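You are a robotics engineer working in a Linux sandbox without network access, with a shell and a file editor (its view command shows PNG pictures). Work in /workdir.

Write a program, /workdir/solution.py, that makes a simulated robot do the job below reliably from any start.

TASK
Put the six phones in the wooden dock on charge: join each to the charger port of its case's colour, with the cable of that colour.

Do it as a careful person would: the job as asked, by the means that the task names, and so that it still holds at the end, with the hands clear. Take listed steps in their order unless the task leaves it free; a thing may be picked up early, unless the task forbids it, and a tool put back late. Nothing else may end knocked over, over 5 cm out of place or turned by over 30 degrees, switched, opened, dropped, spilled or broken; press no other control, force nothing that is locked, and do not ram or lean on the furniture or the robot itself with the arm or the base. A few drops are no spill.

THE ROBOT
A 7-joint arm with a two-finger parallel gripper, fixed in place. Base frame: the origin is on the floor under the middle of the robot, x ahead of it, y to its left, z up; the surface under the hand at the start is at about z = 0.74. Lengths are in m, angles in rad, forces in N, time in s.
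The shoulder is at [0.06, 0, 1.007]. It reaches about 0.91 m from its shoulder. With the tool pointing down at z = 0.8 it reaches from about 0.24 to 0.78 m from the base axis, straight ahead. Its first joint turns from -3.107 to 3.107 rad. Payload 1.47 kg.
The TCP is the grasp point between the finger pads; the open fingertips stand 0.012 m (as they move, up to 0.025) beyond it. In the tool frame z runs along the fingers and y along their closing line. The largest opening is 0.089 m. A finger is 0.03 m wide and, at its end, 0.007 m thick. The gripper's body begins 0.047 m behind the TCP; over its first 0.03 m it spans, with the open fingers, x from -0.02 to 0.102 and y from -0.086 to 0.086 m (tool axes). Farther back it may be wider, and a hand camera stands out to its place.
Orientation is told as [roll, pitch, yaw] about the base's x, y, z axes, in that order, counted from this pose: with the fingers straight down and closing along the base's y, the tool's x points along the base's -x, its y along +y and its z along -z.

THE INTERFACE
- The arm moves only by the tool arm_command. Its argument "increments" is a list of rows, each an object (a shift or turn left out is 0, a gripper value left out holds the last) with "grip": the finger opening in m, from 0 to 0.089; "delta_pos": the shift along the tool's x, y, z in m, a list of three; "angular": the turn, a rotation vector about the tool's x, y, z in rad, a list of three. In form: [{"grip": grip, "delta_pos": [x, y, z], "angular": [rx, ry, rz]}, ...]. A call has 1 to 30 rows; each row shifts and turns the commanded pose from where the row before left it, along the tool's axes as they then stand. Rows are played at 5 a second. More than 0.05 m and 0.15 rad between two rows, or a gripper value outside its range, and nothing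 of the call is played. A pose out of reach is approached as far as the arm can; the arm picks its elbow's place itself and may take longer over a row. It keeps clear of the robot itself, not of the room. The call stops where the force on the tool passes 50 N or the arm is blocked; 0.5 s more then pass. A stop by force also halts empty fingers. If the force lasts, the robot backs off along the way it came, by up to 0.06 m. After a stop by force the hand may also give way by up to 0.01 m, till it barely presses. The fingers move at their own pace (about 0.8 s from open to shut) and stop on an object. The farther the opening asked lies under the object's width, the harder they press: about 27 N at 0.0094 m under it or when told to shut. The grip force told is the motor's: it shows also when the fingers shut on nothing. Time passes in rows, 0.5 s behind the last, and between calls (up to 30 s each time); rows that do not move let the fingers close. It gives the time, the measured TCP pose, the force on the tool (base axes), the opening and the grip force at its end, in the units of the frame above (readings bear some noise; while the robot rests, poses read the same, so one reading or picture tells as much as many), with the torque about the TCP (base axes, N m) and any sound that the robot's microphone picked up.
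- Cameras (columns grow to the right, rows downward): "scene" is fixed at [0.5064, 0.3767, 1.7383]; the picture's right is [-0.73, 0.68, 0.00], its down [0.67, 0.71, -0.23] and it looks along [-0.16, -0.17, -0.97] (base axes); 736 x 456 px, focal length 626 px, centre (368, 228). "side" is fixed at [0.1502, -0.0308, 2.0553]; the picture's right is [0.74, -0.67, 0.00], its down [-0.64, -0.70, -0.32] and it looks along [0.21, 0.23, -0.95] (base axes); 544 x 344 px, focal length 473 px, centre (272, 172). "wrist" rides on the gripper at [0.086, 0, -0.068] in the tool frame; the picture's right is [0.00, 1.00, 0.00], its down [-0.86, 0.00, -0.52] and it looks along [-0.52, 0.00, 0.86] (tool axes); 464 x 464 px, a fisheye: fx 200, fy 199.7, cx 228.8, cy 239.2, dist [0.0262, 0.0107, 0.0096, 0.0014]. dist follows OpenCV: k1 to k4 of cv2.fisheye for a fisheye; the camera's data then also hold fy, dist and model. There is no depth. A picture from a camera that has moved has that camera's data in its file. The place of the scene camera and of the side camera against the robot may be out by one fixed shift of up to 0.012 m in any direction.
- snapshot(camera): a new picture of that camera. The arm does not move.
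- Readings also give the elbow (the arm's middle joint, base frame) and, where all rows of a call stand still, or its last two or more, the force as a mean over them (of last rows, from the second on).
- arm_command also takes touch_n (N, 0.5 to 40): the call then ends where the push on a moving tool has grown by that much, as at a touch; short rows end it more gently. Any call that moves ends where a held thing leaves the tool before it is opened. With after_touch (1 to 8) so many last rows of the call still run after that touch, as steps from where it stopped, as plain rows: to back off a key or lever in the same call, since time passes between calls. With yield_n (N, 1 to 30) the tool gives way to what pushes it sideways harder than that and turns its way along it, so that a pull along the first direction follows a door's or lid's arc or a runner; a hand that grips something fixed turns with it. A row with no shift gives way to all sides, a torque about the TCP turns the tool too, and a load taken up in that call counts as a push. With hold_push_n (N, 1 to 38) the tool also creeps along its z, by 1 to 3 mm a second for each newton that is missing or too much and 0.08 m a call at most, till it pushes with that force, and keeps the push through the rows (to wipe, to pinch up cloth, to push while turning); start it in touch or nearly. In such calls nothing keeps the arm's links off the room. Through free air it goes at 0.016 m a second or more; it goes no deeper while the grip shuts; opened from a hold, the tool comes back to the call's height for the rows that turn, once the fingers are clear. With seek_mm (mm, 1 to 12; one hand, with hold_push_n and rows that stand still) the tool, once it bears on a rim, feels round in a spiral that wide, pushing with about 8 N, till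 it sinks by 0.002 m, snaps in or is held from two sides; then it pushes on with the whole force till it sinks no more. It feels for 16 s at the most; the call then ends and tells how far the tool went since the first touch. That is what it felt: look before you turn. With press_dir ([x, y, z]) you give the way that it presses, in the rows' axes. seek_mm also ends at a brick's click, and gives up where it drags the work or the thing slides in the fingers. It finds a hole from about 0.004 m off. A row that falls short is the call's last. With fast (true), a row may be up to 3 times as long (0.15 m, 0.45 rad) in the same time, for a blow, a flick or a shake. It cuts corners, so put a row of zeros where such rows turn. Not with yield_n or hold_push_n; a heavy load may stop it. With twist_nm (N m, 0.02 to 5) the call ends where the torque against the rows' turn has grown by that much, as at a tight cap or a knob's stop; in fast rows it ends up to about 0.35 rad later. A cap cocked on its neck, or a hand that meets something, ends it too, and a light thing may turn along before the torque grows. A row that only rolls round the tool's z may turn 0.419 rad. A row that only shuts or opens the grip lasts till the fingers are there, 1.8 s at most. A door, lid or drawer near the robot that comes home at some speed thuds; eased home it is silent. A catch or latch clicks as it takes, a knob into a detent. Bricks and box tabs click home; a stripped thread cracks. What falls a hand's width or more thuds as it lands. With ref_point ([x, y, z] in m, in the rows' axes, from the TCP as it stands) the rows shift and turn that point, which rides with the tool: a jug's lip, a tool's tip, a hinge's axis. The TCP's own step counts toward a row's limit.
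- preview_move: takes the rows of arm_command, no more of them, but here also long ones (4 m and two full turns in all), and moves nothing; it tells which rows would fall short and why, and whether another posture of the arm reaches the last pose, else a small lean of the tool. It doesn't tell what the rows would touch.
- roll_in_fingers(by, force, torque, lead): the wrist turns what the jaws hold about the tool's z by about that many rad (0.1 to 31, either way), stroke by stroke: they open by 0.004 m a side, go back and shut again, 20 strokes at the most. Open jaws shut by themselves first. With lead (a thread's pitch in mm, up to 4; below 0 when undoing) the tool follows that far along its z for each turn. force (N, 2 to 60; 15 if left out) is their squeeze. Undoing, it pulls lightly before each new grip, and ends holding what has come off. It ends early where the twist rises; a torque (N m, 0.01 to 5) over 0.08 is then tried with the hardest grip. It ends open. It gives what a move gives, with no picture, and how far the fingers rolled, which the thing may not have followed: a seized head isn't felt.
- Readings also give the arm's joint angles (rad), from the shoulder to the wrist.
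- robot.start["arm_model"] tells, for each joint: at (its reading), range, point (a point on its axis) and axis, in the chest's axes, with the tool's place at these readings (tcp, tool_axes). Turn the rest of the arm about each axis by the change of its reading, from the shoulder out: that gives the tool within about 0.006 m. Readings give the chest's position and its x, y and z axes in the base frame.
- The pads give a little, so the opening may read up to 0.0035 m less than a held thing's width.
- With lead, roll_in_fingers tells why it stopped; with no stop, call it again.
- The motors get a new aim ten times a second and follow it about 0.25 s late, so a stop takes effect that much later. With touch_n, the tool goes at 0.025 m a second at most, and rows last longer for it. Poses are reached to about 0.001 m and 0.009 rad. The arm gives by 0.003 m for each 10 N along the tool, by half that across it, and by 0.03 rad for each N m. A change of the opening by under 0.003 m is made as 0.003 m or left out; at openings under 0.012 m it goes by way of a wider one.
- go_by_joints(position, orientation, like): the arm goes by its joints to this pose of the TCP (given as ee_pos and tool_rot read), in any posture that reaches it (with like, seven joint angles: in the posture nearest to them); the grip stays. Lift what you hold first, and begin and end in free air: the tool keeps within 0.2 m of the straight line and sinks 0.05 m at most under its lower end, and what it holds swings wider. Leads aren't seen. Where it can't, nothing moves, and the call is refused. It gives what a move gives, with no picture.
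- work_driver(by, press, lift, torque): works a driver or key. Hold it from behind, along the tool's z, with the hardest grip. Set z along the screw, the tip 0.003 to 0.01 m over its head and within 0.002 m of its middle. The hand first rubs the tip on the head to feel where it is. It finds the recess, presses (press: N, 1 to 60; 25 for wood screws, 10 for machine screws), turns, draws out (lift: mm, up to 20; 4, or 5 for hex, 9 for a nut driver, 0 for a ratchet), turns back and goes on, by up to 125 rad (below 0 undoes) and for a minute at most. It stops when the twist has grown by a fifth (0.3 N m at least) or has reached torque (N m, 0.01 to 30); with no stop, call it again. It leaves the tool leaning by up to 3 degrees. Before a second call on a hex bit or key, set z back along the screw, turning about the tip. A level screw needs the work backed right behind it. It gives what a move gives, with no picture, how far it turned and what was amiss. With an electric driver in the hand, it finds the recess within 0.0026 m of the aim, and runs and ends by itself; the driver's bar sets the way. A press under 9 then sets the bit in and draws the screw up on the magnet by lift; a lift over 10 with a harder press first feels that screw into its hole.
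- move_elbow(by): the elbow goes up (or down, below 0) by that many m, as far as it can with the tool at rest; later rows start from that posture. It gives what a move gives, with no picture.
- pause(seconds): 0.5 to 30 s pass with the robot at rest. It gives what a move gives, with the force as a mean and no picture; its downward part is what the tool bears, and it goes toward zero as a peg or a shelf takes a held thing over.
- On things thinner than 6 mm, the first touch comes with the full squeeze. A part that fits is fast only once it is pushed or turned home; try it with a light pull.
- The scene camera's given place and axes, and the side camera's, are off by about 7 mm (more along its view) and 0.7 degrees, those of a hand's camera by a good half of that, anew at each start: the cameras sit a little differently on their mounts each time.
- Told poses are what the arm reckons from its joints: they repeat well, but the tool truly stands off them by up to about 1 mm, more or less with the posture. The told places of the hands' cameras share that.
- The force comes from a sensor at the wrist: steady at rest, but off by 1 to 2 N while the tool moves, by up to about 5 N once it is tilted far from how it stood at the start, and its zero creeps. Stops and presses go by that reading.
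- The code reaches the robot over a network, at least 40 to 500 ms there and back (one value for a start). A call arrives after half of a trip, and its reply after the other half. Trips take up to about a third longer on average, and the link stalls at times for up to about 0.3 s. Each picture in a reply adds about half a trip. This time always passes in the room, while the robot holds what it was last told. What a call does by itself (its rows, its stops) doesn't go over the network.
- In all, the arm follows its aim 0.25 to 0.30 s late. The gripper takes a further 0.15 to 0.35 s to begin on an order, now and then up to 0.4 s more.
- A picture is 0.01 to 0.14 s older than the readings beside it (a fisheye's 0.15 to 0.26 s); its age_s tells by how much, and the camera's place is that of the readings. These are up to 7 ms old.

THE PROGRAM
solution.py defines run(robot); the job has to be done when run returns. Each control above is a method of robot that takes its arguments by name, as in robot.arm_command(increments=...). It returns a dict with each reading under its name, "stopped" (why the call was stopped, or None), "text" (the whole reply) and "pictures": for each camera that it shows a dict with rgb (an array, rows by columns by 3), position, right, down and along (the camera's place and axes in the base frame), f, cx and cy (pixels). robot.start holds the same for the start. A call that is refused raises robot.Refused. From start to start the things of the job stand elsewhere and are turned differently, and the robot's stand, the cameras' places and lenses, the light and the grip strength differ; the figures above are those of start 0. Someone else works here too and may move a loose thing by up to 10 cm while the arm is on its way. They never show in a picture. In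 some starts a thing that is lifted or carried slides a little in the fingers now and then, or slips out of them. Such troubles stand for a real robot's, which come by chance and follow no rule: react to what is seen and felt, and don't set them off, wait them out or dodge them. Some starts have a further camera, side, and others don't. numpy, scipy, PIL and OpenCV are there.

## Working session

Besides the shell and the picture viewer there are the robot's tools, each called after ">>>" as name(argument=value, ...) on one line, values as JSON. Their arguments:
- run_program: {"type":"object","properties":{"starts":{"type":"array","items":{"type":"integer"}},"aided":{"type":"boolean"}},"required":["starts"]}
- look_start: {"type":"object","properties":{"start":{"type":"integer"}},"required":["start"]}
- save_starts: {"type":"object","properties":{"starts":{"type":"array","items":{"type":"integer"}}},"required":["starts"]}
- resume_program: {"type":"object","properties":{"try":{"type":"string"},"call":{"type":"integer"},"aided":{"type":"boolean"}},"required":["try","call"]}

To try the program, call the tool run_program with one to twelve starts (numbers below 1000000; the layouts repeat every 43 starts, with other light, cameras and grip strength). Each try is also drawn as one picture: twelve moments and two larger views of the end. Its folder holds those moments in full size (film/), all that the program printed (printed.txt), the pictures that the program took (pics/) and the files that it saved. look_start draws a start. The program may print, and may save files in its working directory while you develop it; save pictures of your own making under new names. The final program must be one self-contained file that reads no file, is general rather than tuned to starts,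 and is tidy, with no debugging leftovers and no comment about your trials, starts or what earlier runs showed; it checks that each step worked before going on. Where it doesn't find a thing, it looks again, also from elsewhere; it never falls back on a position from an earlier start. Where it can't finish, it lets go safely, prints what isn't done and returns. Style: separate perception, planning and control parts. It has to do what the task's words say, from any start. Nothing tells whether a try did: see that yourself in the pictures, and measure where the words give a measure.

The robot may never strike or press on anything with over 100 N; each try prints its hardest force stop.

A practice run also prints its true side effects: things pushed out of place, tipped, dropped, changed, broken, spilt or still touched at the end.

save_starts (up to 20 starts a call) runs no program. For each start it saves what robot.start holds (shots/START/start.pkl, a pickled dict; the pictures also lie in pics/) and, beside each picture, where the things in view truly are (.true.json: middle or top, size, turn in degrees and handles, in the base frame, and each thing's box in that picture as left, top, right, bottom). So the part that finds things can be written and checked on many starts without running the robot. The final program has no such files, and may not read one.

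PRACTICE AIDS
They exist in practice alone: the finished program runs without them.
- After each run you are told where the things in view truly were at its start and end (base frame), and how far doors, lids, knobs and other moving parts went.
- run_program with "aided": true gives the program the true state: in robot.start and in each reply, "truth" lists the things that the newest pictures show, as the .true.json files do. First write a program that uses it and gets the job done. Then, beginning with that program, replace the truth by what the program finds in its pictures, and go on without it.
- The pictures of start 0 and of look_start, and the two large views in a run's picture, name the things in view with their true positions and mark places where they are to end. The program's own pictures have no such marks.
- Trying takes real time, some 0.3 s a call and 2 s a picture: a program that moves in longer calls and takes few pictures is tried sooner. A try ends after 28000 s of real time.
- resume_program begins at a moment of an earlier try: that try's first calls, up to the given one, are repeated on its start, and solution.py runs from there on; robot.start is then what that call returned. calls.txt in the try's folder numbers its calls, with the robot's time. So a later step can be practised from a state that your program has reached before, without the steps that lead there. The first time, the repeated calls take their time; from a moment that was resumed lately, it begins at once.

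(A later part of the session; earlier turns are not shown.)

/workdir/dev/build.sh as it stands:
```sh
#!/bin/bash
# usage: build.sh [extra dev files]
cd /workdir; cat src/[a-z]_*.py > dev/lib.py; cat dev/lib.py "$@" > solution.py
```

```bash
cd /workdir && cat src/e_plan.py src/f_arm.py
```

```text
# ======================================================================================
# Planning: grips and reach
# ======================================================================================

def within_reach(hand):
    return np.linalg.norm(hand.p - WRIST_TO_TCP * hand.R[:, 2] - SHOULDER) <= WRIST_REACH


def leaned(hand):
    """The hand's pose, leaned back toward the robot as far as its reach demands."""
    outward = (hand.p - SHOULDER) * [1, 1, 0]
    axis = np.cross(outward, [0.0, 0.0, 1.0]) / np.linalg.norm(outward)
    poses = [Pose(hand.p, turn(axis * angle) @ hand.R) for angle in np.arange(0.0, 0.9, 0.02)]
    return next((pose for pose in poses if within_reach(pose)), poses[-1])


def grip_on(length, height, tilt):
    """The hand in the frame of a body that it holds by its sides, clear of its front and of the table."""
    hand = hand_pose(0.0, 0.0, 0.0, 0.0, tilt)
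    front_corner = np.array([length / 2 - 0.0028, 0.0, 0.0008 - height / 2 + 2 * FINGER_HALF_WIDTH * np.sin(tilt)])
    return hand.shifted(front_corner - hand.R @ [FINGER_HALF_WIDTH, 0.0, FINGER_REACH])


def plan_grip(length, height, lying, goals):
    """The least tilted grip that reaches a body where it lies and at its goals, and the hand's pose for taking it.

    For the taking alone the hand may also roll a little: the closing fingers line the body up.
    """
    for tilt, roll in sorted(itertools.product(np.arange(0.0, 0.5, 0.025), (0.0, 0.08, -0.08, 0.16, -0.16)),
                             key=lambda pair: pair[0] + 1.5 * abs(pair[1])):
        grip = grip_on(length, height, tilt)
        taking = lying @ Pose(np.array([0.0, 0.0, 0.012 * abs(roll)]), turn([roll, 0.0, 0.0])) @ grip
        if within_reach(taking) and all(within_reach(goal @ grip) for goal in goals):
            break
    return grip, taking


# ======================================================================================
# Planning: which cable next, and where to lay it. Costs are in units of one parking move.
# ======================================================================================

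HANG = np.array([-0.076, -0.028])
LANDINGS = [np.array([x, y]) for x in (-0.06, -0.045, -0.08, -0.1) for y in (-0.046, -0.036, -0.056)]


def patch(pose, along, across, step=0.001):
    """The points of a rectangle, given by its limits in a pose's frame."""
    grid = np.meshgrid(np.arange(*along, step), np.arange(*across, step), [0.0])
    return pose.apply(np.stack(grid, axis=-1).reshape(-1, 3))


def finger_prints(plug, clearance=0.004):
    """The two patches of table that the fingers come down on."""
    shape = plug.shape
    pose = level_pose(*plug.pose.p, plug.pose.heading)
    along = (shape.length / 2 - 0.033, shape.length / 2 - 0.002)
    inner, outer = shape.width / 2 + 0.002, shape.width / 2 + clearance + FINGER_THICKNESS + 0.001
    return np.vstack([patch(pose, along, (inner, outer)), patch(pose, along, (-outer, -inner))])


def covered_area(image, points):
    return float(look_up(image, points).sum())


def hindrance(table, plug, other):
    """The cost of lifting a cable by this plug while the cable of another colour lies where it does."""
    own, others, shape = table.maps[plug.colour], table.maps[other], plug.shape
    body = patch(plug.pose, (-shape.length / 2 - 0.015, shape.length / 2), (-shape.width / 2, shape.width / 2))
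    cord = table.cables[plug.colour].cord
    on_top = np.maximum(look_up(others, cord) - look_up(own, cord), 0).sum() if len(cord) else 0.0
    return (3.0 * ramp(covered_area(others, finger_prints(plug)), 8, 60)
            + 3.0 * ramp(covered_area(others, body), 15, 50) + 1.3 * ramp(on_top, 0.2, 1.2))


def in_loop(points, ports, colour):
    """Which of the points lie under the loop that a cable makes once it is plugged in."""
    left, right = ports[colour, WIDE][1] + 0.008, ports[colour, NARROW][1] - 0.014
    return (points[:, 0] > -0.145) & (points[:, 1] < left) & (points[:, 1] > right)


def loop_hindrance(cable, ports, other):
    """The cost of lifting a cable once the cable of another colour is plugged in."""
    cost = 0.0
    for shape, plug in cable.plugs.items():
        if shape is WIDE:
            cost += 3.0 * ramp(in_loop(finger_prints(plug), ports, other).mean(), 0.0, 0.15)
        else:
            cost += 0.5 * in_loop(plug.pose.p[None], ports, other).mean()
    return cost


def landing_cost(table, ports, colour, landing, other):
    """The cost of laying a narrow plug at a landing place while another cable lies where it does."""
    pose = level_pose(*(ports[colour, WIDE][:2] + landing), 0.0, 0.0)
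    inner = covered_area(table.maps[other], patch(pose, (-0.028, 0.024), (-0.018, 0.018)))
    outer = covered_area(table.maps[other], patch(pose, (-0.04, 0.032), (-0.027, 0.027)))
    return 2.0 * ramp(inner, 5, 60) + 0.8 * ramp(outer, 5, 200)


@dataclass
class Step:
    kind: str
    plug: Plug
    place: np.ndarray = None


def choose_step(table, ports, seated, setbacks):
    """The first step of the cheapest way to plug in all cables, parking some out of the way first."""
    for colour in COLOURS:
        plug = table.cables[colour].plugs.get(NARROW)
        if plug and (colour, WIDE) in seated and setbacks[colour, NARROW] < 3:
            return Step("narrow", plug)
    loose = [colour for colour in COLOURS if WIDE in table.cables[colour].plugs and setbacks[colour, WIDE] < 8]
    pairs = list(itertools.permutations(loose, 2))
    hinder = {(a, b): hindrance(table, table.cables[a].plugs[WIDE], b) for a, b in pairs}
    looped = {(a, b): loop_hindrance(table.cables[a], ports, b) for a, b in pairs}
    crowd = {(a, b): np.array([landing_cost(table, ports, a, landing, b) for landing in LANDINGS]) for a, b in pairs}
    detour = 5.0 * np.linalg.norm((np.array(LANDINGS) - LANDINGS[0]) * [1, 3], axis=1)

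    @functools.lru_cache(maxsize=None)
    def cheapest(lying, parked):
        options = [] if lying or parked else [(0.0, None)]
        done = [colour for colour in loose if colour not in lying | parked]
        for colour in sorted(lying | parked):
            others = lying - {colour}
            lift = 0.0
            if colour in lying:
                lift = (sum(hinder[colour, other] for other in others) + sum(looped[colour, other] for other in done)
                        + 0.3 * setbacks[colour, WIDE] * len(others))
                options.append((lift + 1.0 + 0.01 * len(others) + cheapest(others, parked | {colour})[0],
                                ("park", colour, None)))
            landings = detour + sum(crowd[colour, other] for other in others)
            options.append((lift + landings.min() + cheapest(others, parked - {colour})[0],
                            ("wide", colour, LANDINGS[landings.argmin()])))
        return min(options, key=lambda option: option[0])

    cost, first = cheapest(frozenset(loose), frozenset())
    debug("plan", round(cost, 2), first)  # DEV
    if first is None:
        return None
    kind, colour, landing = first
    plug = table.cables[colour].plugs[WIDE]
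    return Step(kind, plug, parking_place(table, ports, plug) if kind == "park" else ports[colour, WIDE][:2] + landing)


def parking_place(table, ports, plug):
    """A place for a cable's narrow plug, with the wide one beside it, clear of all loops to come."""
    others = np.max([image for colour, image in table.maps.items() if colour != plug.colour], axis=0)
    wides = [cable.plugs[WIDE] for cable in table.cables.values() if WIDE in cable.plugs and cable.colour != plug.colour]

    def cost(place):
        pose = level_pose(*place, 0.0, 0.0)
        wide = patch(pose, (-0.03, 0.028), (0.02, 0.07), 0.002)
        whole = patch(pose, (-0.14, 0.025), (-0.014, 0.058), 0.002)
        buried = [abs(pose.inverse().apply(other.pose.p)[:2] - [-0.055, 0.022]) < [0.11, 0.06] for other in wides]
        return (sum(3.0 * ramp(in_loop(wide, ports, colour).mean(), 0.0, 0.1) for colour in COLOURS if colour != plug.colour)
                + 3.0 * ramp(4 * covered_area(others, wide), 5, 150) + 1.5 * ramp(4 * covered_area(others, whole), 10, 400)
                + 3.0 * sum(np.all(inside) for inside in buried) + 1.0 * np.linalg.norm(place - plug.xy) + 2.0 * abs(place[0] + 0.14))

    places = [np.array([x, y]) for x in (-0.12, -0.15, -0.175, -0.19) for y in np.arange(-0.55, 0.011, 0.01)]
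    debug("parking", min(map(cost, places)))  # DEV
    return min(places, key=cost)

# ======================================================================================
# Control: the arm
# ======================================================================================

TOOL_AT_REST = np.diag([-1.0, 1.0, -1.0])


class Arm:
    """Moves the hand to poses in the base frame, keeping track of the pose last commanded."""

    def __init__(self, robot):
        self.robot = robot
        self.reading = robot.start
        self.aim = self.pose

    @property
    def pose(self):
        turned = Rotation.from_euler("xyz", self.reading["tool_rot"]).as_matrix()
        return Pose(np.array(self.reading["ee_pos"], float), turned @ TOOL_AT_REST)

    @property
    def gap(self):
        return self.reading["finger_gap"]

    @property
    def force(self):
        return np.array(self.reading["contact_force"], float)

    def heard(self, sound):
        return any("heard" in line and sound in line for line in self.reading["text"].splitlines())

    def picture(self):
        return self.robot.snapshot(camera="wrist")["pictures"]["wrist"]

    def unfold(self, target):
        """Go to a pose by the joints, into a posture with the elbow up and the wrist untwisted."""
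        bearing = np.arctan2(*(target.p - SHOULDER)[1::-1])
        posture = [bearing, 0.0, 0.0, 1.9, 0.0, 1.2, wrap(bearing - target.heading)]
        angles = Rotation.from_matrix(target.R @ TOOL_AT_REST).as_euler("xyz")
        try:
            self.reading = self.robot.go_by_joints(position=target.p.tolist(), orientation=angles.tolist(),
                                                   like=[float(angle) for angle in posture])
            self.aim = self.pose
        except self.robot.Refused:
            pass
        self.move(target, rest=2)

    def play(self, poses, rest=0, grip=None, **options):
        """Go through the poses, one a row. Returns False where the arm was stopped on the way."""
        poses = list(poses)
        poses += [poses[-1] if poses else self.aim] * rest
        for first in range(0, len(poses), 30):
            rows = []
            for pose in poses[first:first + 30]:
                step, self.aim = self.aim.inverse() @ pose, pose
                rows.append({"delta_pos": step.p.tolist(), "angular": turn_vector(step.R).tolist()})
            if grip is not None:
                rows[0]["grip"] = float(grip)
            self.reading = self.robot.arm_command(increments=rows, **options)
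            if self.reading["stopped"] or "hold_push_n" in options:
                self.aim = self.pose
                return not self.reading["stopped"]
        return True

    def path(self, start, target, step=0.045, eased=False):
        """Poses along the straight line; the hand turns by the way that keeps its last joint in range."""
        bearings = [np.arctan2(*(pose.p - SHOULDER)[1::-1]) for pose in (start, target)]
        headings = [bearing + wrap(pose.heading - bearing) for bearing, pose in zip(bearings, (start, target))]
        swing = headings[1] - headings[0]
        lean = turn_vector(start.R.T @ about_z(-swing) @ target.R)
        length = max(np.linalg.norm(target.p - start.p) / step, (abs(swing) + np.linalg.norm(lean)) / 0.14, 1e-6)
        shares = np.linspace(0.0, 1.0, 1 + int(np.ceil(max(2 * length, 5) if eased else length)))[1:]
        if eased:
            shares -= np.sin(2 * np.pi * shares) / (2 * np.pi)
        return [Pose(start.p + share * (target.p - start.p), about_z(share * swing) @ start.R @ turn(share * lean))
                for share in shares]

    def move(self, *targets, step=0.045, eased=False, **options):
        legs = [self.path(start, target, step, eased) for start, target in zip((self.aim,) + targets, targets)]
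        return self.play(itertools.chain(*legs), **options)

    def settle(self, target, **options):
        """Move through free air, and then take out what error the readings show."""
        moved = self.move(target, rest=2, **options)
        for _ in range(2):
            error = target.inverse() @ self.pose
            if not moved or (np.linalg.norm(error.p) < 0.0008 and np.linalg.norm(turn_vector(error.R)) < 0.012):
                break
            self.aim = self.pose
            moved = self.move(target, rest=2)
        return moved

        self.reading = self.robot.arm_command(increments=[{"grip": float(opening)}])

    def rise(self, height, **options):
        """Straight up to a height, unless the hand is there already."""
        if self.aim.p[2] < height - 0.002:
            self.move(leaned(self.aim.shifted([0.0, 0.0, height - self.aim.p[2]])), **options)
```

```bash
cd /workdir && cat src/g_job.py dev/wrap.py
```

```text
# ======================================================================================
# Control: the job
# ======================================================================================

TRAVEL_HEIGHT = 0.11
CARRY_HEIGHT = 0.265


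@dataclass
class Hold:
    """A plug in the fingers: the hand's pose in its frame, and how it looked when it was taken."""
    plug: Plug
    grip: Pose
    gap: float
    look: View


class Job:
    def __init__(self, robot):
        self.arm = Arm(robot)
        self.mount = np.zeros(6)
        self.dock = None
        self.mat = None
        self.ports = {}
        self.seated = set()
        self.setbacks = {key: 0 for key in itertools.product(COLOURS, SHAPES)}

    # ---------------------------------------------------------------- looking

    def view(self):
        return View(self.arm.picture(), self.arm.gap, self.arm.pose, self.mount)

    def view_from(self, hand, grip=None):
        self.arm.move(leaned(self.dock @ hand), rest=3, grip=grip)
        return self.view()

    def locate_dock(self):
        """Find the charger from high up, then calibrate the camera on it from close by."""
        for bearing, radius, heading in ((0.25, 0.38, 0.4), (0.6, 0.42, 0.8), (-0.2, 0.4, 0.0), (0.2, 0.5, 0.4),
                                         (1.1, 0.42, 1.2), (-0.7, 0.42, -0.7)):
            self.arm.unfold(hand_pose(*(SHOULDER[:2] + radius * unit(bearing)), TABLE_Z + 0.29, heading, 0.3))
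            self.dock = find_dock(self.view(), 0.9)
            if self.dock is None or not within_reach(self.dock @ hand_pose(-0.12, -0.225, 0.25, 0.0, 0.3)):
                continue
            overview = self.view_from(hand_pose(-0.12, -0.225, 0.25, 0.0, 0.3))
            self.dock = find_dock(overview, 0.6)
            if self.dock is not None and self.calibrate(*read_labels(overview, self.dock)):
                return True
        return False

    def calibrate(self, labels, grey):
        stations = ([(-0.07, y, 0.095, 1.9, 0.0) for y in (-0.42, -0.24, -0.06)]
                    + [(-0.07, y, 0.095, 0.0, 0.45) for y in (-0.09, -0.4)]
                    + [(-0.07, y, 0.095, -1.9, 0.0) for y in (-0.41, -0.23, -0.05)])
        views = [self.view_from(hand_pose(*station), grip=0.02) for station in stations]
        result = calibrate(views, self.dock, labels)
        if result is None:
            return False
        self.mount, dock = result
        self.dock = level_pose(*dock.p[:2], TABLE_Z, dock.heading)
        label_names = name_colours(labels - grey)[0]
        case_names = case_colours(views, dock, label_names)
        for colour in COLOURS:
            self.ports[colour, WIDE] = in_bay(CHARGER_PORT, label_names.index(colour))
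            self.ports[colour, NARROW] = in_bay(PHONE_PORT, case_names.index(colour))
        return True

    def survey(self):
        self.arm.rise(TABLE_Z + TRAVEL_HEIGHT)
        stops = [0.0, -0.175, -0.35, -0.525]
        if self.dock.inverse().apply(self.arm.aim.p)[1] < stops[1] - 0.09:
            stops.reverse()
        sights = [Sight(self.view_from(hand_pose(-0.18, y, 0.15), grip=0.089), self.dock) for y in stops]
        if self.mat is None:
            self.mat = find_mat(sights)
        return read_table(sights, self.mat, self.ports, self.seated)

    def inspect(self, colour, shape, place):
        """Measure a plug that should lie near a place, in two close views. None where it is not there."""
        self.arm.rise(TABLE_Z + TRAVEL_HEIGHT - 0.025)
        sights = [Sight(self.view_from(hand_pose(place[0] - 0.075, place[1] + side, 0.085), grip=0.026), self.dock)
                  for side in (0.05, -0.05)]
        seated = {kind: self.ports[colour, kind] for kind in SHAPES if (colour, kind) in self.seated}
        found = find_plugs(table_map(sights, self.mat), colour, seated)
        guess = min(found.values(), key=lambda plug: np.linalg.norm(plug.xy - place), default=None)
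        if guess is None or np.linalg.norm(guess.xy - place) > 0.06:
            return None
        plug = measure_plug(sights, self.mat, guess, [kind for kind in SHAPES if kind not in seated])
        debug("plug", colour, plug.shape.name, (plug.pose.p * 1000).round(1), "h %.0f p %.0f r %.0f" % tuple(np.degrees([plug.pose.heading, plug.pitch, plug.roll])), round(plug.score, 2))  # DEV
        return plug if plug.shape is shape and plug.score > 0.7 else None

    # ---------------------------------------------------------------- handling

    def seat_of(self, colour, shape):
        return level_pose(*self.ports[colour, shape] - [shape.length / 2, 0.0, 0.0], 0.0)

    def holding(self, hold):
        return abs(self.arm.gap - hold.gap) < 0.002

    def take(self, plug, goals):
        """Grip a plug that lies flat. None, with the hand open and up, where that fails."""
        arm, shape = self.arm, plug.shape
        height = shape.height / 2 if plug.pose.p[2] < shape.height / 2 + 0.0025 else plug.pose.p[2]
        lying = self.dock @ level_pose(*plug.xy, height, plug.pose.heading)
        grip, taking = plan_grip(shape.length, shape.height, lying, [self.dock @ goal for goal in goals])
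        arm.move(taking.shifted([0, 0, 0.06]), grip=shape.width + 0.009)
        arm.settle(taking.shifted([0, 0, 0.025]))
        if plug_shown(Sight(self.view(), self.dock), plug) > 0.4:
            arm.move(taking.shifted([0, 0, 0.012]))
            arm.move(taking, step=0.002, touch_n=5.0, rest=1)
            short = arm.pose.p[2] - taking.p[2]
            if short < 0.004:
                arm.set_grip(0.0)
                if abs(arm.gap - shape.width) < 0.0014:
                    return Hold(plug, grip.shifted([0, 0, arm.pose.p[2] - taking.p[2]]), arm.gap, self.view())
        debug("take failed", arm.gap)  # DEV
        self.let_go(shape.width)
        return None

    def let_go(self, width):
        self.arm.set_grip(max(width, min(self.arm.gap, width + 0.005)) + 0.008)
        self.arm.rise(self.arm.aim.p[2] + 0.02, step=0.01)
        self.arm.rise(TABLE_Z + TRAVEL_HEIGHT)

    def hand_at(self, hold, x, y, z, heading=0.0, pitch=0.0):
        """The hand's pose that puts a held plug at a place, pitched further up where the reach demands it."""
        for raised in np.arange(pitch, 0.9, 0.03):
            hand = self.dock @ Pose(np.array([x, y, z]), about_z(heading) @ turn([0.0, -raised, 0.0])) @ hold.grip
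            if within_reach(hand):
                return hand
        return leaned(self.dock @ level_pose(x, y, z, heading) @ hold.grip)

    def carry(self, hold, landing, end):
        """Lift a cable clear by its wide plug, set its narrow plug down at landing and bring the wide one to end."""
        arm, plug = self.arm, hold.plug
        heading = plug.pose.heading
        over = np.minimum(plug.xy + 0.04 * unit(heading), [max(plug.xy[0], -0.02), np.inf])
        above = landing - HANG
        return (arm.move(self.hand_at(hold, *plug.xy, 0.03, heading), step=0.012)
                and arm.move(self.hand_at(hold, *over, CARRY_HEIGHT, heading), eased=True, step=0.04)
                and arm.move(self.hand_at(hold, *above, CARRY_HEIGHT), eased=True, step=0.025, rest=6)
                and arm.move(self.hand_at(hold, *above, CARRY_HEIGHT - 0.035), step=0.008)
                and arm.move(self.hand_at(hold, *end, 0.07), step=0.016)
                and self.holding(hold))

    def push_home(self, hold, run_up):
        """Push a held plug into its port, feel for the port if it does not go in, and try it with a light pull."""
        arm, shape = self.arm, hold.plug.shape
        seat = self.dock @ self.seat_of(hold.plug.colour, shape) @ hold.grip
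        inward = self.dock.R[:, 0]
        if not arm.settle(seat.shifted(-inward * (shape.tip_length + run_up)), step=0.02):
            return False
        self.view()  # DEV
        free = arm.force @ inward
        arm.move(seat.shifted(inward * 0.003), step=0.0015, touch_n=16.0, rest=1)
        snapped = arm.heard("snap")
        if not snapped and self.holding(hold):
            arm.play([], rest=5, hold_push_n=20.0, seek_mm=4.0, press_dir=(seat.R.T @ inward).tolist())
            snapped = arm.heard("snap")
        debug("pushed", snapped, ((arm.pose.p - seat.p) @ self.dock.R * 1000).round(1))  # DEV
        for _ in range(3):
            pull = free - arm.force @ inward
            if -3.5 < pull < -1.5:
                break
            arm.move(arm.aim.shifted(-inward * np.clip((pull + 2.5) * 0.00015, -0.001, 0.004)), rest=3)
        debug("pulled", (arm.force @ inward - free).round(1), ((arm.pose.p - seat.p) @ self.dock.R * 1000).round(1))  # DEV
        return snapped

    def lay_down(self, hold, place):
        """Set a held plug on the table and let go of it."""
        height = hold.plug.shape.height / 2
        self.arm.move(self.hand_at(hold, *place, height + 0.016), step=0.016)
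        self.arm.move(self.hand_at(hold, *place, height + 0.0005), step=0.002, touch_n=4.0)
        self.let_go(hold.plug.shape.width)

    def park(self, step):
        plug = self.inspect(step.plug.colour, WIDE, step.plug.xy)
        hold = plug and self.take(plug, [])
        if not hold:
            return False
        beside = step.place + [0.0, 0.044]
        if not self.carry(hold, step.place, beside):
            self.let_go(WIDE.width)
            return False
        self.lay_down(hold, beside)
        return True

    def join_charger(self, colour, place, landing):
        seat = self.seat_of(colour, WIDE)
        plug = self.inspect(colour, WIDE, place)
        hold = plug and self.take(plug, [seat])
        if not hold:
            return False
        if not self.carry(hold, landing, seat.p[:2] - [0.026, 0.0]):
            self.let_go(WIDE.width)
            return False
        return self.finish(hold, self.push_home(hold, 0.005), seat.p[:2] - [0.045, 0.0])

    def join_phone(self, colour, place):
        seat = self.seat_of(colour, NARROW)
        plug = self.inspect(colour, NARROW, place)
        hold = plug and self.take(plug, [seat])
        if not hold:
            return False
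        if not (self.arm.move(self.hand_at(hold, *plug.xy, 0.03, plug.pose.heading), step=0.012)
                and self.arm.move(self.hand_at(hold, seat.p[0] - 0.05, seat.p[1], seat.p[2]), step=0.02)):
            self.let_go(NARROW.width)
            return False
        return self.finish(hold, self.push_home(hold, 0.024), self.ports[colour, WIDE][:2] + LANDINGS[0])

    def finish(self, hold, home, place):
        """Let go of a plug that is home; draw back one that is not, and lay it down for another try."""
        if home:
            self.seated.add((hold.plug.colour, hold.plug.shape))
        elif self.holding(hold):
            here = self.dock.inverse().apply(self.arm.pose.p)
            self.arm.move(self.arm.aim.shifted(self.dock.R[:, 0] * min(place[0] - here[0], -0.015)), step=0.008)
            self.lay_down(hold, place)
            return False
        self.let_go(hold.plug.shape.width)
        return home

    # ---------------------------------------------------------------- the whole job

    def perform(self, step):
        colour = step.plug.colour
        if step.kind == "park":
            done = self.park(step)
        elif step.kind == "wide":
            done = self.join_charger(colour, step.plug.xy, step.place)
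            if done:
                self.join_phone(colour, step.place)
        else:
            done = self.join_phone(colour, step.plug.xy)
        if not done:
            self.setbacks[colour, step.plug.shape] += 1

    def work(self):
        if not self.locate_dock():
            return "the charger was not found"
        for _ in range(24):
            step = choose_step(self.survey(), self.ports, self.seated, self.setbacks)
            if step is None:
                break
            debug("STEP", step.kind, step.plug.colour, step.plug.xy.round(3), step.place)  # DEV
            self.perform(step)
        missing = [f"{colour} {shape.name}" for colour in COLOURS for shape in SHAPES if (colour, shape) not in self.seated]
        return "these plugs are not in: " + ", ".join(missing) if missing else None


def run(robot):
    job = Job(robot)
    trouble = job.work()
    job.arm.rise(TABLE_Z + 0.2)
    print(f"Not done: {trouble}." if trouble else "All six phones are on charge.")

# ---- development proxy
import pickle as _pk, time as _tm
class _Proxy:
    SKIP=('t','ee_pos','tool_rot','contact_force','ft_torque','finger_gap','gripper_force','joint angles','elbow','chest position','chest axes',"joints allow a turn about the tool's z of")
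    def __init__(s,r): s.r=r; s.start=r.start; s.Refused=r.Refused; s.n=0; s.pics=[]; s.last=r.start; s.job=None
    def __getattr__(s,name):
        def call(**k):
            import inspect as _i
            who='/'.join(f.function for f in _i.stack(0)[1:7][::-1] if f.function not in ('play','move','view','picture','work','run','perform','<listcomp>','_run','view_from','<module>','_run_code','_run_module_as_main'))
            l=getattr(s.r,name)(**k); s.n+=1; d=s.job and s.job.dock
            if name=='snapshot':
                pic=dict(l['pictures'][k['camera']]); pic['rgb']=cv2.imencode('.png',pic['rgb'])[1]
                s.pics.append(({q:s.last[q] for q in ('ee_pos','tool_rot','finger_gap')},pic,l.get('truth'),k['camera'],who))
                debug(f'#{s.n} pic{len(s.pics)-1} {who}'); return l
            s.last=l; p=np.array(l['ee_pos']); F=np.array(l['contact_force'])
            if d: p=d.inverse().apply(p); F=F@d.R
            ex=[x[:150] for x in l['text'].split('\n') if x.split(':')[0] not in s.SKIP and 'mean' not in x]
            debug(f"#{s.n} {who} n{len(k.get('increments',[]))} t{l['t']} p{(p*1000).round(1).tolist()} F{F.round(1).tolist()} g{l['finger_gap']}",ex or '')
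            return l
        return call
_run=run
_Job=Job
def run(robot):
    global Job
    np.set_printoptions(linewidth=250,suppress=True)
    debug.file=open('log.txt','w'); P=_Proxy(robot)
    class Job(_Job):
        def __init__(s,r): super().__init__(r); P.job=s
    try: (globals().get('experiment') or _run)(P)
    finally:
        _pk.dump(P.pics,open('log.pkl','wb')); j=P.job
        if j and j.dock: _pk.dump((j.mount,j.dock.p,j.dock.heading),open('cal.pkl','wb'))
```

```bash
cd /workdir && cat src/c_dock.py
```

```text
# ======================================================================================
# Perception: the charger, the phones and the camera's mount
# ======================================================================================

def label_candidates(view):
    """Middles and long-side directions of strongly coloured patches of a label's size."""
    step = 0.002
    grid = plane_grid(np.array([*view.camera.p[:2], TABLE_Z + LABEL[2]]), [1, 0, 0], [0, 1, 0], 1.1, 1.1, step)
    rgb, seen = view.sample(grid)
    logs = log_colour(rgb)
    found = []
    for threshold in (0.45, 0.7):
        mask = ((logs.max(axis=2) - logs.min(axis=2) > threshold) & seen).astype(np.uint8)
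        mask = cv2.morphologyEx(mask, cv2.MORPH_OPEN, disc(5))
        for contour in cv2.findContours(mask, cv2.RETR_LIST, cv2.CHAIN_APPROX_SIMPLE)[0]:
            (col, row), size, _ = cv2.minAreaRect(contour)
            if 0.018 < max(size) * step < 0.038 and 0.008 < min(size) * step < 0.024:
                found.append(grid[0, 0, :2] + np.array([col, row]) * step)
    return found


def name_colours(shades):
    """Give each of six log colours, taken against the charger's grey, a different name."""
    costs = np.linalg.norm(shades[:, None] - np.array([SHADES[colour] for colour in COLOURS]), axis=2)
    rows, names = linear_sum_assignment(costs)
    return [COLOURS[name] for name in names], costs[rows, names]


def read_labels(view, dock):
    """The log colours of the six labels and of the grey between them, or None if out of view."""
    middles = np.array([in_bay(LABEL, bay) for bay in range(BAYS)])[:, None]
    labels, labels_seen = view.sample(dock.apply(middles + [[0.0, y, 0.0] for y in (-0.005, 0.0, 0.005)]))
    gaps, gaps_seen = view.sample(dock.apply(
        middles[:-1] + [[x, y, 0.0] for x in (0.0, 0.006) for y in (-0.025, -0.045, -0.065)]))
    if not labels_seen.all() or gaps_seen.mean() < 0.7:
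        return None
    return np.median(log_colour(labels), axis=1), np.median(log_colour(gaps[gaps_seen]), axis=0)


def find_dock(view, tolerance):
    """The rough dock frame from one picture of the whole charger, or None."""
    best, best_cost = None, tolerance
    for first, second in itertools.combinations(label_candidates(view), 2):
        span = second - first
        bays = round(np.linalg.norm(span) / BAY_PITCH)
        if not 2 <= bays < BAYS or abs(np.linalg.norm(span) / (bays * BAY_PITCH) - 1) > 0.07:
            continue
        heading = np.arctan2(span[1], span[0]) + np.pi / 2
        if unit(heading) @ first < 0:
            heading += np.pi
        for bay in np.arange(bays / 2, BAYS - bays / 2 - 0.5):
            dock = level_pose(*(first + second) / 2, TABLE_Z, heading)
            dock = dock.shifted(-dock.R @ (in_bay(LABEL, bay) * [1, 1, 0]))
            reading = read_labels(view, dock)
            if reading is not None:
                costs = name_colours(reading[0] - reading[1])[1]
                if 0.5 * (costs.mean() + costs.max()) < best_cost:
                    best, best_cost = dock, 0.5 * (costs.mean() + costs.max())
    debug("dock cost", best_cost)  # DEV
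    return best


def locate_mark(view, centre, right, down, size, search, strength, step=0.00025):
    """The pixel of a patch near centre on a known plane, or None; strength rates the picture's pixels."""
    rim = 12 * step
    grid = plane_grid(centre, right, down, size[0] + rim + 2 * search, size[1] + rim + 2 * search, step)
    rgb, seen = view.sample(grid)
    values = strength(rgb)
    inner, outer = (tuple(int((side + extra) / step) | 1 for side in size) for extra in (0, rim))
    score = cv2.GaussianBlur(cv2.blur(values, inner) - cv2.blur(values, outer), (0, 0), 1.5)
    score[cv2.blur(seen.astype(np.float32), outer) < 0.999] = -np.inf
    reach = int(search / step)
    middle_row, middle_col = np.array(values.shape) // 2
    score = score[middle_row - reach:middle_row + reach + 1, middle_col - reach:middle_col + reach + 1]
    row, col = np.unravel_index(score.argmax(), score.shape)
    if min(row, col) == 0 or max(row, col) == 2 * reach or score[row - 1:row + 2, col - 1:col + 2].min() < 3.0:
        return None
    shift = [index - reach + 0.5 * (line[0] - line[2]) / (line[0] - 2 * line[1] + line[2] - 1e-9)
             for index, line in ((col, score[row, col - 1:col + 2]), (row, score[row - 1:row + 2, col]))]
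    return view.project(centre + step * (shift[0] * right + shift[1] * down))


def locate_label(view, dock, bay, colour, search):
    centre = dock.apply(in_bay(LABEL, bay))
    if np.linalg.norm(centre - view.camera.p) > 0.27:
        return None
    return locate_mark(view, centre, dock.R[:, 0], dock.R[:, 1], LABEL_SIZE, search,
                       lambda rgb: -50 * np.minimum(np.linalg.norm(log_colour(rgb) - colour, axis=2), 1.2),
                       step=0.0007)


def locate_lamp(view, dock, bay, search):
    centre = dock.apply(in_bay(LAMP, bay))
    eye = dock.inverse().apply(view.camera.p)
    sight_at_phone_top = np.interp(PHONE_TOP, [LAMP[2], eye[2]], [LAMP[0], eye[0]])
    if np.linalg.norm(centre - view.camera.p) > 0.27 or sight_at_phone_top > PHONE_PORT[0] - 0.002:
        return None
    return locate_mark(view, centre, dock.R[:, 0], dock.R[:, 1], (0.003, 0.003), search,
                       lambda rgb: 2 * rgb[..., 1] - rgb[..., 0] * 0.5 - rgb[..., 2] * 0.5)


def locate_port(view, dock, point, shape, search):
    centre = dock.apply(point)
    ray = centre - view.camera.p
    if np.linalg.norm(ray) > 0.24 or ray @ dock.R[:, 0] < 0.35 * np.linalg.norm(ray):
        return None
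    return locate_mark(view, centre, dock.R[:, 1], dock.R[:, 2], (shape.tip_width + 0.0006, shape.tip_height + 0.0006),
                       search, lambda rgb: -60 * np.log(np.maximum(rgb.max(axis=2), 0) + 20))


def calibrate(views, dock, colours):
    """Fit the camera's mount and the dock frame to the charger's labels, lamps and ports in many views.

    Returns the mount and the dock frame, or None where too few of the marks agree.
    """
    def unpack(x):
        for view in views:
            view.set_mount(x[:6])
        return level_pose(*x[6:])

    def misfit(x, marks):
        frame = unpack(x)
        errors = [view.project(frame.apply(point)) - pixel for view, point, pixel in marks]
        return np.concatenate(errors + [x[:3] / 0.03, x[3:6] / 0.04, [(x[8] - TABLE_Z) / 0.003]])

    x = np.r_[np.zeros(6), dock.p, dock.heading]
    for search, scale in ((0.024, 3.0), (0.012, 1.0), (0.005, 0.6), (0.003, 0.3)):
        dock, marks = unpack(x), []
        for view, bay in itertools.product(views, range(BAYS)):
            port = in_bay(CHARGER_PORT, bay)
            if search > 0.01:
                found = [(in_bay(LABEL, bay), locate_label(view, dock, bay, colours[bay], search))]
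            else:
                found = [(in_bay(LAMP, bay), locate_lamp(view, dock, bay, search)),
                         (port, locate_port(view, dock, port, WIDE, search))]
            marks += [(view, point, pixel) for point, pixel in found if pixel is not None]
        if len(marks) < 10:
            return None
        fit = least_squares(misfit, x, args=(marks,), loss="cauchy", f_scale=scale, x_scale=0.001)
        x, errors = fit.x, np.linalg.norm(fit.fun[:-7].reshape(-1, 2), axis=1)
        debug("calibrate", len(marks), np.percentile(errors, [50, 90]).round(2), x.round(4))  # DEV
    agreeing = {round(point[1], 3) for (_, point, _), error in zip(marks, errors) if error < 1.0}
    return (x[:6], unpack(x)) if len(agreeing) == BAYS and np.median(errors) < 0.8 else None


def case_colours(views, dock, label_names):
    """The colour of the phone in each bay, from the rim of its case; a close call goes to the bay's label."""
    rim = np.array([[x, PHONE_PORT[1] + y, PHONE_TOP] for x in (0.042, 0.055, 0.07) for y in (-0.031, 0.031)])
    shades = []
    for bay in range(BAYS):
        points, samples = dock.apply(in_bay(rim, bay)), []
        for view in views:
            if np.linalg.norm(points.mean(axis=0) - view.camera.p) < 0.25:
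                rgb, seen = view.sample(points[None])
                samples.extend(log_colour(rgb[seen]))
        shades.append(np.percentile(samples, 35, axis=0) if samples else np.full(3, np.nan))
    expected = np.array([SHADES[name] for name in label_names])
    departure = np.array(shades) - expected
    shades = expected + 0.7 * np.nan_to_num(departure - np.nanmedian(departure, axis=0))
    debug("cases", name_colours(shades))  # DEV
    return name_colours(shades)[0]
```

```bash
cd /workdir && cat src/d_cables.py; cat dev/ld.py dev/mont.py dev/c2.py; bash dev/build.sh dev/wrap.py
```

```text
# ======================================================================================
# Perception: the cables. All places are in the dock frame.
# ======================================================================================

CELL = 0.001
MAP_X, MAP_Y = (-0.35, 0.0), (-0.68, 0.2)
MAP_SHAPE = (round((MAP_X[1] - MAP_X[0]) / CELL), round((MAP_Y[1] - MAP_Y[0]) / CELL))


def to_cells(points):
    """Column and row in the table map: the charger lies along its top."""
    points = np.asarray(points, float)
    return np.stack([MAP_Y[1] - points[..., 1], MAP_X[1] - points[..., 0]], axis=-1) / CELL


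def from_cells(cols, rows):
    return np.stack([MAP_X[1] - np.asarray(rows) * CELL, MAP_Y[1] - np.asarray(cols) * CELL], axis=-1)


def map_points(height):
    rows, cols = np.indices(MAP_SHAPE)
    return np.dstack([from_cells(cols, rows), np.full(MAP_SHAPE, height)])


def look_up(image, points):
    cells = to_cells(points)
    return map_coordinates(image, [cells[..., 1], cells[..., 0]], order=1)


def ramp(values, low, high):
    return np.clip((values - low) / (high - low), 0.0, 1.0)


def colour_layers(view, dock):
    """For each cable colour, how surely each pixel of a picture shows it (0 to 1)."""
    patch = plane_grid(np.array([-0.14, -0.26, 0.0]), [1, 0, 0], [0, 1, 0], 0.2, 0.56, 0.004)
    rgb, seen = view.sample(dock.apply(patch))
    mat = np.median(rgb[seen] if seen.any() else view.rgb[view.clear > 0], axis=0)
    filled = np.where(view.clear[..., None] > 0, np.minimum(view.rgb, 1.35 * mat), mat)
    ground = cv2.medianBlur(filled[::2, ::2].clip(0, 255).astype(np.uint8), 55)
    ground = log_colour(cv2.resize(ground.astype(np.float32), filled.shape[1::-1]))
    logs = log_colour(view.rgb)
    lighter = (logs - ground).mean(axis=2)
    tint = cv2.GaussianBlur(logs, (0, 0), 0.6) - (log_colour(mat) - MAT_TINT).astype(np.float32)
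    tint -= tint.mean(axis=2, keepdims=True)
    saturation = np.linalg.norm(tint, axis=2) + 1e-6
    layers = {}
    for colour in COLOURS[:4]:
        hue = np.array(SHADES[colour], np.float32) - np.float32(np.mean(SHADES[colour]))
        along = tint @ hue / (hue @ hue)
        along *= ramp(along * np.linalg.norm(hue) / saturation, 0.8, 0.9)
        peak = cv2.dilate(along, disc(7))
        layers[colour] = ramp(along / np.maximum(peak, 0.1), 0.5, 0.85) * ramp(peak, 0.28, 0.5)
    plain = 1 - ramp(saturation, 0.25, 0.36)
    bluer = cv2.GaussianBlur((logs - ground)[..., 2] - (logs - ground)[..., 0], (0, 0), 0.6)
    fringe = cv2.dilate(np.maximum(layers["blue"], layers["green"]), disc(7))
    layers["white"] = plain * ramp(lighter, 0.2, 0.6)
    layers["black"] = plain * (1 - fringe) * ramp(bluer - 0.04 * lighter, 0.07, 0.17) * ramp(lighter, 0.25, 0.05)
    return {colour: layer.astype(np.float32) for colour, layer in layers.items()}


@dataclass
class Sight:
    """A view of the cables, with its colour layers."""
    view: View
    dock: Pose

    def __post_init__(self):
        self.layers = colour_layers(self.view, self.dock)
        self.eye = self.dock.inverse().apply(self.view.camera.p)

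    def project(self, points):
        return self.view.project(self.dock.apply(points))


def blend(sights, height, images_of):
    """A map of the table at a height, each place taken from the cameras most nearly above it."""
    points = map_points(height)
    total, weights = 0.0, 1e-30
    for sight in sights:
        values, seen = sight.view.sample_pixels(sight.project(points), images_of(sight))
        offset = np.linalg.norm(points[..., :2] - sight.eye[:2], axis=2)
        weight = (seen * np.exp(-(offset / 0.06) ** 2).clip(1e-20))[..., None]
        total, weights = total + values * weight, weights + weight
    return (total / weights).astype(np.float32)


def find_mat(sights):
    """The low and high corner of the dark mat that the cables lie on."""
    logs = log_colour(blend(sights, 0.0, lambda sight: sight.view.rgb))
    shade = logs - np.median(logs[40:240, 200:700], axis=(0, 1))
    like = (shade.mean(axis=2) < 0.4) & (shade.mean(axis=2) > -1.0) & (np.ptp(shade, axis=2) < 0.12)
    like = cv2.morphologyEx(like.astype(np.uint8), cv2.MORPH_OPEN, disc(5))
    _, labels, stats, _ = cv2.connectedComponentsWithStats(like)
    mat = labels == 1 + stats[1:, cv2.CC_STAT_AREA].argmax()
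    cols, rows = (np.flatnonzero(mat.sum(axis) > 0.4 * mat.sum(axis).max()) for axis in (0, 1))
    return from_cells(cols[-1], rows[-1]), from_cells(cols[0], max(rows[0], 0.018 / CELL))


def on_mat(points, mat, margin=0.0):
    points = np.asarray(points)[..., :2]
    return ((points > mat[0] + margin) & (points < mat[1] - margin)).all(axis=-1)


def table_map(sights, mat):
    """One map for each colour. White tells from its ground only on the mat, black only on the table."""
    maps = {}
    for names in (COLOURS[:3], COLOURS[3:]):
        merged = blend(sights, 0.005, lambda sight: np.dstack([sight.layers[name] for name in names]))
        maps.update(zip(names, np.moveaxis(merged.clip(0, 1), 2, 0).copy()))
    points = map_points(0.0)
    maps["white"] *= on_mat(points, mat, 0.006)
    maps["black"] *= (points[..., 0] > mat[0][0] - 0.012) & (points[..., 0] < mat[1][0])
    return maps


@dataclass
class Plug:
    colour: str
    shape: PlugShape
    pose: Pose
    score: float = 0.0

    @property
    def xy(self):
        return self.pose.p[:2]

    @property
    def roll(self):
        """The turn about its own axis from lying on a broad face, within a quarter turn."""
        return float(wrap(2 * np.arctan2(self.pose.R[2, 1], self.pose.R[2, 2])) / 2)

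    @property
    def pitch(self):
        return float(np.arcsin(self.pose.R[2, 0]))

    def point(self, along):
        return self.pose.apply([along, 0.0, 0.0])


def plug_template(shape, tip_alike):
    """Points around a plug seen from above, with weights: positive on it, negative beside it."""
    points = plane_grid(np.array([-0.006, 0.0, 0.0]), [1, 0, 0], [0, 1, 0], 0.07, 0.03, 0.001).reshape(-1, 3)
    along, across = points[:, 0], abs(points[:, 1])
    half_length, half_width = shape.length / 2, shape.width / 2
    outside = np.maximum(abs(along) - half_length, across - half_width)
    tip = (along > half_length) & (along < half_length + shape.tip_length + 0.001) & (across < shape.tip_width / 2 + 0.001)
    tail = (along < -half_length) & (across < 0.0035 + 0.15 * (-half_length - along))
    weights = np.where(outside < 0, 1.0, np.where((outside > 0.001) & (outside < 0.005) & ~tail, -0.8, 0.0))
    weights[tip & tip_alike] = 0.0
    weights[tail & (across < 0.0015) & (along > -half_length - 0.014)] = 1.0
    weights[(along > half_length + shape.tip_length + 0.002) & (across < 0.0015)] = -1.0
    return points[weights != 0, :2], weights[weights != 0]


def match_template(evidence, start, template):
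    """The best place and heading of a template near start, and its score (1 at the most)."""
    points, weights = template

    def rate(poses):
        cos, sin = np.cos(poses[:, 2:]), np.sin(poses[:, 2:])
        placed = np.stack([poses[:, :1] + cos * points[:, 0] - sin * points[:, 1],
                           poses[:, 1:2] + sin * points[:, 0] + cos * points[:, 1]], axis=-1)
        return (look_up(evidence, placed) @ weights + weights.sum()) / (2 * weights[weights > 0].sum())

    poses = np.array([[*(start + shift * unit(heading)), heading]
                      for heading in np.arange(24) * np.pi / 12 for shift in (-0.005, 0.0, 0.005)])
    steps = np.array(list(itertools.product((0, -1, 1), repeat=3))) * [1, 1, 60]
    results = []
    for pose in poses[np.argsort(-rate(poses))[:3]]:
        for size in (0.002, 0.002, 0.001, 0.001, 0.0005):
            scores = rate(pose + size * steps)
            pose = pose + size * steps[scores.argmax()]
        results.append((scores.max(), pose))
    return max(results, key=lambda result: result[0])


def plug_candidates(maps, colour):
    """For each thick patch of the colour, its best reading as a wide and as a narrow plug."""
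    own = maps[colour]
    hidden = np.max([maps[other] for other in COLOURS[:4] if other != colour], axis=0)
    evidence = np.maximum(2 * own - 1, hidden - 1).astype(np.float32)
    thickness = cv2.GaussianBlur(own, (0, 0), 4.0)
    candidates = []
    for _ in range(5):
        row, col = np.unravel_index(thickness.argmax(), thickness.shape)
        if thickness[row, col] < 0.5:
            break
        readings = {}
        for shape in (WIDE, NARROW):
            score, (x, y, heading) = match_template(evidence, from_cells(col, row),
                                                    plug_template(shape, colour in ("white", "black")))
            readings[shape] = Plug(colour, shape, level_pose(x, y, shape.height / 2, wrap(heading)), float(score))
        candidates.append(readings)
        best = max(readings.values(), key=lambda plug: plug.score)
        ends = [tuple(to_cells(best.point(along)).round().astype(int)) for along in (-0.012, 0.016)]
        cv2.line(thickness, *ends, 0.0, 16)
        cv2.circle(thickness, (int(col), int(row)), 8, 0.0, -1)
    return candidates


def find_plugs(maps, colour, seated):
    """The likeliest loose plugs of a colour by shape; seated gives the ports of those that are plugged in."""
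    shapes = [shape for shape in SHAPES if shape not in seated]
    candidates = [readings for readings in plug_candidates(maps, colour)
                  if all(np.linalg.norm(readings[WIDE].xy - port[:2] + [0.018, 0]) > 0.02 for port in seated.values())]
    best, best_score = {}, 0.0
    for choice in itertools.permutations(candidates + [None] * len(shapes), len(shapes)):
        plugs = {shape: readings[shape] for shape, readings in zip(shapes, choice) if readings}
        ends = [plug.xy for plug in plugs.values()] + [port[:2] for port in seated.values()]
        score = sum(plug.score - 0.5 for plug in plugs.values())
        if score > best_score and (len(ends) < 2 or 0.008 < np.linalg.norm(ends[0] - ends[1]) < CORD_LENGTH + 0.05):
            best, best_score = plugs, score
    return best


def trace_cord(maps, mat, colour, start, end):
    """The cord's path between two points, as the cheapest way through the map of its colour."""
    unsure = np.maximum(np.max(list(maps.values()), axis=0), ~on_mat(map_points(0.0), mat, 0.008))
    own = cv2.GaussianBlur(maps[colour], (0, 0), 1.0)
    cost = (1.0 + (1 - own) ** 2 * (100.0 - 88.0 * cv2.dilate(unsure.astype(np.float32), disc(3))))[::2, ::2]
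    index = np.arange(cost.size).reshape(cost.shape)
    pairs = [(index[:, :-1], index[:, 1:], 1.0), (index[:-1], index[1:], 1.0),
             (index[:-1, :-1], index[1:, 1:], 2 ** 0.5), (index[:-1, 1:], index[1:, :-1], 2 ** 0.5)]
    first, second = (np.concatenate([pair[k].ravel() for pair in pairs]) for k in (0, 1))
    lengths = np.concatenate([np.full(pair[0].size, pair[2]) for pair in pairs])
    graph = coo_matrix((lengths * (cost.flat[first] + cost.flat[second]), (first, second)), (cost.size, cost.size))
    source, node = (index[tuple(np.clip((to_cells(point)[::-1] / 2).round().astype(int), 0, np.array(cost.shape) - 1))]
                    for point in (end, start))
    before = dijkstra(graph.tocsr(), directed=False, indices=source, return_predecessors=True)[1]
    path = [node]
    while path[-1] != source:
        path.append(before[path[-1]])
    rows, cols = np.unravel_index(path, cost.shape)
    return from_cells(2 * cols, 2 * rows)


def soft_hull(outline, pixels):
    """1 inside the convex hull of the outline's points and 0 outside, with a soft edge."""
    corners = outline[cv2.convexHull(outline.astype(np.float32), returnPoints=False)[:, 0]]
    edges = np.roll(corners, -1, axis=0) - corners
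    inward = edges[:, ::-1] * [-1, 1] / np.linalg.norm(edges, axis=1, keepdims=True).clip(1e-9)
    depth = (pixels @ inward.T - (corners * inward).sum(axis=1)).min(axis=1)
    return 0.5 + 0.5 * np.tanh(depth / 1.1)


def plug_parts(shape):
    """Corner points of the body, the strain relief, the tip and the wedge that holds the cord."""
    length, width, height, bevel = shape.length / 2, shape.width / 2, shape.height / 2, 0.0009

    def prism(*sections):
        return np.array([[x, y * side, z * up] for x, y, z in sections for side in (1, -1) for up in (1, -1)])

    body = prism(*[(x, width - a, height - b) for x in (-length, length) for a, b in ((bevel, 0), (0, bevel))])
    relief = prism((-length, 0.0027, 0.002), (-length - 0.008, 0.0018, 0.0015))
    tip = prism(*[(x, shape.tip_width / 2 + 0.001, shape.tip_height / 2 + 0.001)
                  for x in (length - 0.0005, length + shape.tip_length + 0.002)])
    wedge = prism((-length - 0.007, 0.004, 0.004), (-length - 0.03, 0.014, 0.008))
    return body, relief, tip, wedge


def fit_plug(sights, mat, guess, shape, roll):
    """Fit a plug's full pose to its outlines in several views. The score is 1 for a perfect fit."""
    body, relief, tip, wedge = plug_parts(shape)

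    def pose_of(x):
        return Pose(x[:3], Rotation.from_euler("ZYX", x[3:]).as_matrix())

    def window(sight, pose):
        near = np.zeros_like(sight.view.clear)
        outline = sight.project(pose.apply(np.sign(body) * (abs(body) + [0.007, 0.005, 0.004])))
        cv2.fillConvexPoly(near, cv2.convexHull(outline.round().astype(np.int32)), 1)
        rows, cols = np.nonzero(near & sight.view.clear)
        pixels = np.stack([cols, rows], axis=1)
        others = np.max([sight.layers[name][rows, cols] for name in COLOURS[:4] if name != guess.colour], axis=0)
        weight = (1 - others) * (1 - soft_hull(sight.project(pose.apply(wedge)), pixels))
        if guess.colour in ("white", "black"):
            weight *= 1 - soft_hull(sight.project(pose.apply(tip)), pixels)
        return pixels, sight.layers[guess.colour][rows, cols], weight

    def misfit(x, windows):
        pose, errors = pose_of(x), []
        for sight, (pixels, shown, weight) in zip(sights, windows):
            drawn = np.maximum(*(soft_hull(sight.project(pose.apply(part)), pixels) for part in (body, relief)))
            errors.append((drawn - shown) * weight)
        lowest = pose.apply(body)[:, 2].min()
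        return np.concatenate(errors + [[np.arctan(lowest / 0.002) * 3.0, x[4] / 0.12, np.sin(2 * x[5]) / 0.6]])

    x = np.r_[guess.xy, (shape.height * np.cos(roll) + shape.width * abs(np.sin(roll))) / 2, guess.pose.heading, 0.0, roll]
    for _ in range(3):
        windows = [window(sight, pose_of(x)) for sight in sights]
        fit = least_squares(misfit, x, args=(windows,), x_scale=[0.001] * 3 + [0.1] * 3, diff_step=None, max_nfev=12)
        x = fit.x
    area = sum((shown * weight).sum() for _, shown, weight in windows)
    return Plug(guess.colour, shape, pose_of(x), float(1 - 2 * fit.cost / max(area, 1.0)))


def measure_plug(sights, mat, guess, shapes):
    """The best fit over the given shapes, whether the plug lies flat, leans or stands on its edge."""
    fits = [fit_plug(sights, mat, guess, shape, roll) for shape in shapes for roll in (0.0, 0.7, -0.7, np.pi / 2)]
    debug("  fits", [(plug.shape.name, round(plug.roll, 2), round(plug.score, 3)) for plug in fits])  # DEV
    return max(fits, key=lambda plug: plug.score)


@dataclass
class Cable:
    colour: str
    plugs: dict
    cord: np.ndarray


@dataclass
class Table:
    """What one survey shows: a map for each colour, and the loose plugs and cord of each cable."""
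    maps: dict
    cables: dict


def read_table(sights, mat, ports, seated):
    maps = table_map(sights, mat)
    cables = {}
    for colour in COLOURS:
        plugs = find_plugs(maps, colour, {shape: ports[colour, shape] for shape in SHAPES if (colour, shape) in seated})
        ends = [plugs[shape].point(-shape.length / 2) if shape in plugs else ports[colour, shape] - [0.035, 0, 0]
                for shape in SHAPES if shape in plugs or (colour, shape) in seated]
        cord = trace_cord(maps, mat, colour, *ends) if plugs and len(ends) == 2 else np.zeros((0, 2))
        cables[colour] = Cable(colour, plugs, cord)
    return Table(maps, cables)


def plug_shown(sight, plug):
    """The share of a plug's top that a picture shows in the plug's colour."""
    top = plane_grid(np.zeros(3), [1, 0, 0], [0, 1, 0], plug.shape.length - 0.006, 0.004, 0.001)
    shown, seen = sight.view.sample_pixels(sight.project(plug.pose.apply(top)), sight.layers[plug.colour])
    return float(shown[seen].mean()) if seen.any() else 1.0
import sys,pickle,numpy as np
sys.path.insert(0,'/workdir/dev')
from lib import *
from base import rotm
from mont import mont
def load(run):
    L=pickle.load(open(f'/workdir/runs/{run}/log.pkl','rb'))
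    for e in L:
        if isinstance(e[1],dict) and e[1]['rgb'].ndim<3: e[1]['rgb']=cv2.imdecode(e[1]['rgb'],1)
    return L
def cal(run):
    mount,p,h=pickle.load(open(f'/workdir/runs/{run}/cal.pkl','rb')); return mount,level_pose(*p,h)
def view_of(e,mount=np.zeros(6)):
    r=e[0]; return View(e[1],r['finger_gap'],Pose(np.array(r['ee_pos']),rotm(r['tool_rot'])),mount)
import pickle,cv2,numpy as np,sys
def mont(ims,cols,out):
    ims=list(ims)
    while len(ims)%cols: ims.append(ims[0]*0)
    cv2.imwrite(out,np.vstack([np.hstack(ims[j:j+cols]) for j in range(0,len(ims),cols)]))
if __name__=='__main__':
    L=pickle.load(open(sys.argv[1]+'/log.pkl','rb'))
    idx=eval(sys.argv[2]); cols=int(sys.argv[3]); sc=float(sys.argv[4]) if len(sys.argv)>4 else 1
    crop=eval(sys.argv[5]) if len(sys.argv)>5 else None
    ims=[]
    for i in idx:
        im=L[i][1]['rgb']; im=(cv2.imdecode(im,1) if im.ndim<3 else im)[:,:,::-1]
        if crop: im=im[crop[1]:crop[3],crop[0]:crop[2]]
        im=cv2.resize(im,None,fx=sc,fy=sc,interpolation=cv2.INTER_CUBIC if sc>1 else cv2.INTER_AREA).copy()
        cv2.putText(im,str(i)+' '+str(L[i][4])[-22:],(3,16),0,0.5,(255,0,255),1); ims.append(im)
    mont(ims,cols,'tmp/m.png')
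from ld import *
import time
np.set_printoptions(linewidth=200,precision=3,suppress=True)
PAL={'red':(0,0,255),'yellow':(0,220,255),'green':(0,200,0),'blue':(255,80,0),'white':(255,255,255),'black':(200,0,200)}
def paint(maps):
    return np.clip(sum(maps[c][...,None]*np.array(PAL[c]) for c in COLOURS),0,255).astype('uint8')
def draw(im,p):
    s=p.shape; q=to_cells(p.pose.apply([[s.length/2+.006,0,0],[s.length/2,s.width/2,0],[-s.length/2,s.width/2,0],[-s.length/2,-s.width/2,0],[s.length/2,-s.width/2,0]]))
    cv2.polylines(im,[q.round().astype(np.int32)],True,(255,255,0) if s is WIDE else (128,128,255),1)
if __name__=='__main__':
  ims=[]
  for run in ['011_start0','011_start2']+[f'012_start{s}' for s in range(3,11)]:
    L=load(run); mount,p,h=pickle.load(open(f'../runs/{run}/cal.pkl','rb')); dock=level_pose(*p,h); t=time.time()
    S=[Sight(view_of(L[i],mount),dock) for i in range(9,13)]
    mat=find_mat(S); maps=table_map(S,mat); im=paint(maps); T={t['name']:t for t in L[0][2]}; out=[]; err=[]
    for c in COLOURS:
        P=find_plugs(maps,c,(WIDE,NARROW))
        for s,pl in P.items():
            draw(im,pl); out.append(pl.score); tr=T.get(f'{c} {s.name} plug')
            if tr: err.append([*(pl.pose.inverse().apply(dock.inverse().apply(tr['centre']))[:2]*1000),np.degrees(wrap(np.radians(tr['yaw']+90)-h-pl.pose.heading))])
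        if len(P)==2:
            cord=trace_cord(maps,mat,c,*(P[s].point(-s.length/2) for s in (WIDE,NARROW)))
            cv2.polylines(im,[to_cells(cord).round().astype(np.int32)],False,(120,120,120),1)
    print(run,np.ravel(mat),np.round(out,2),'%.1fs'%(time.time()-t),np.mean(err,0).round(1),np.abs(err).max(0).round(1))
    ims.append(im[:,60:-40])
  mont(ims,2,'../tmp/m.png')
```

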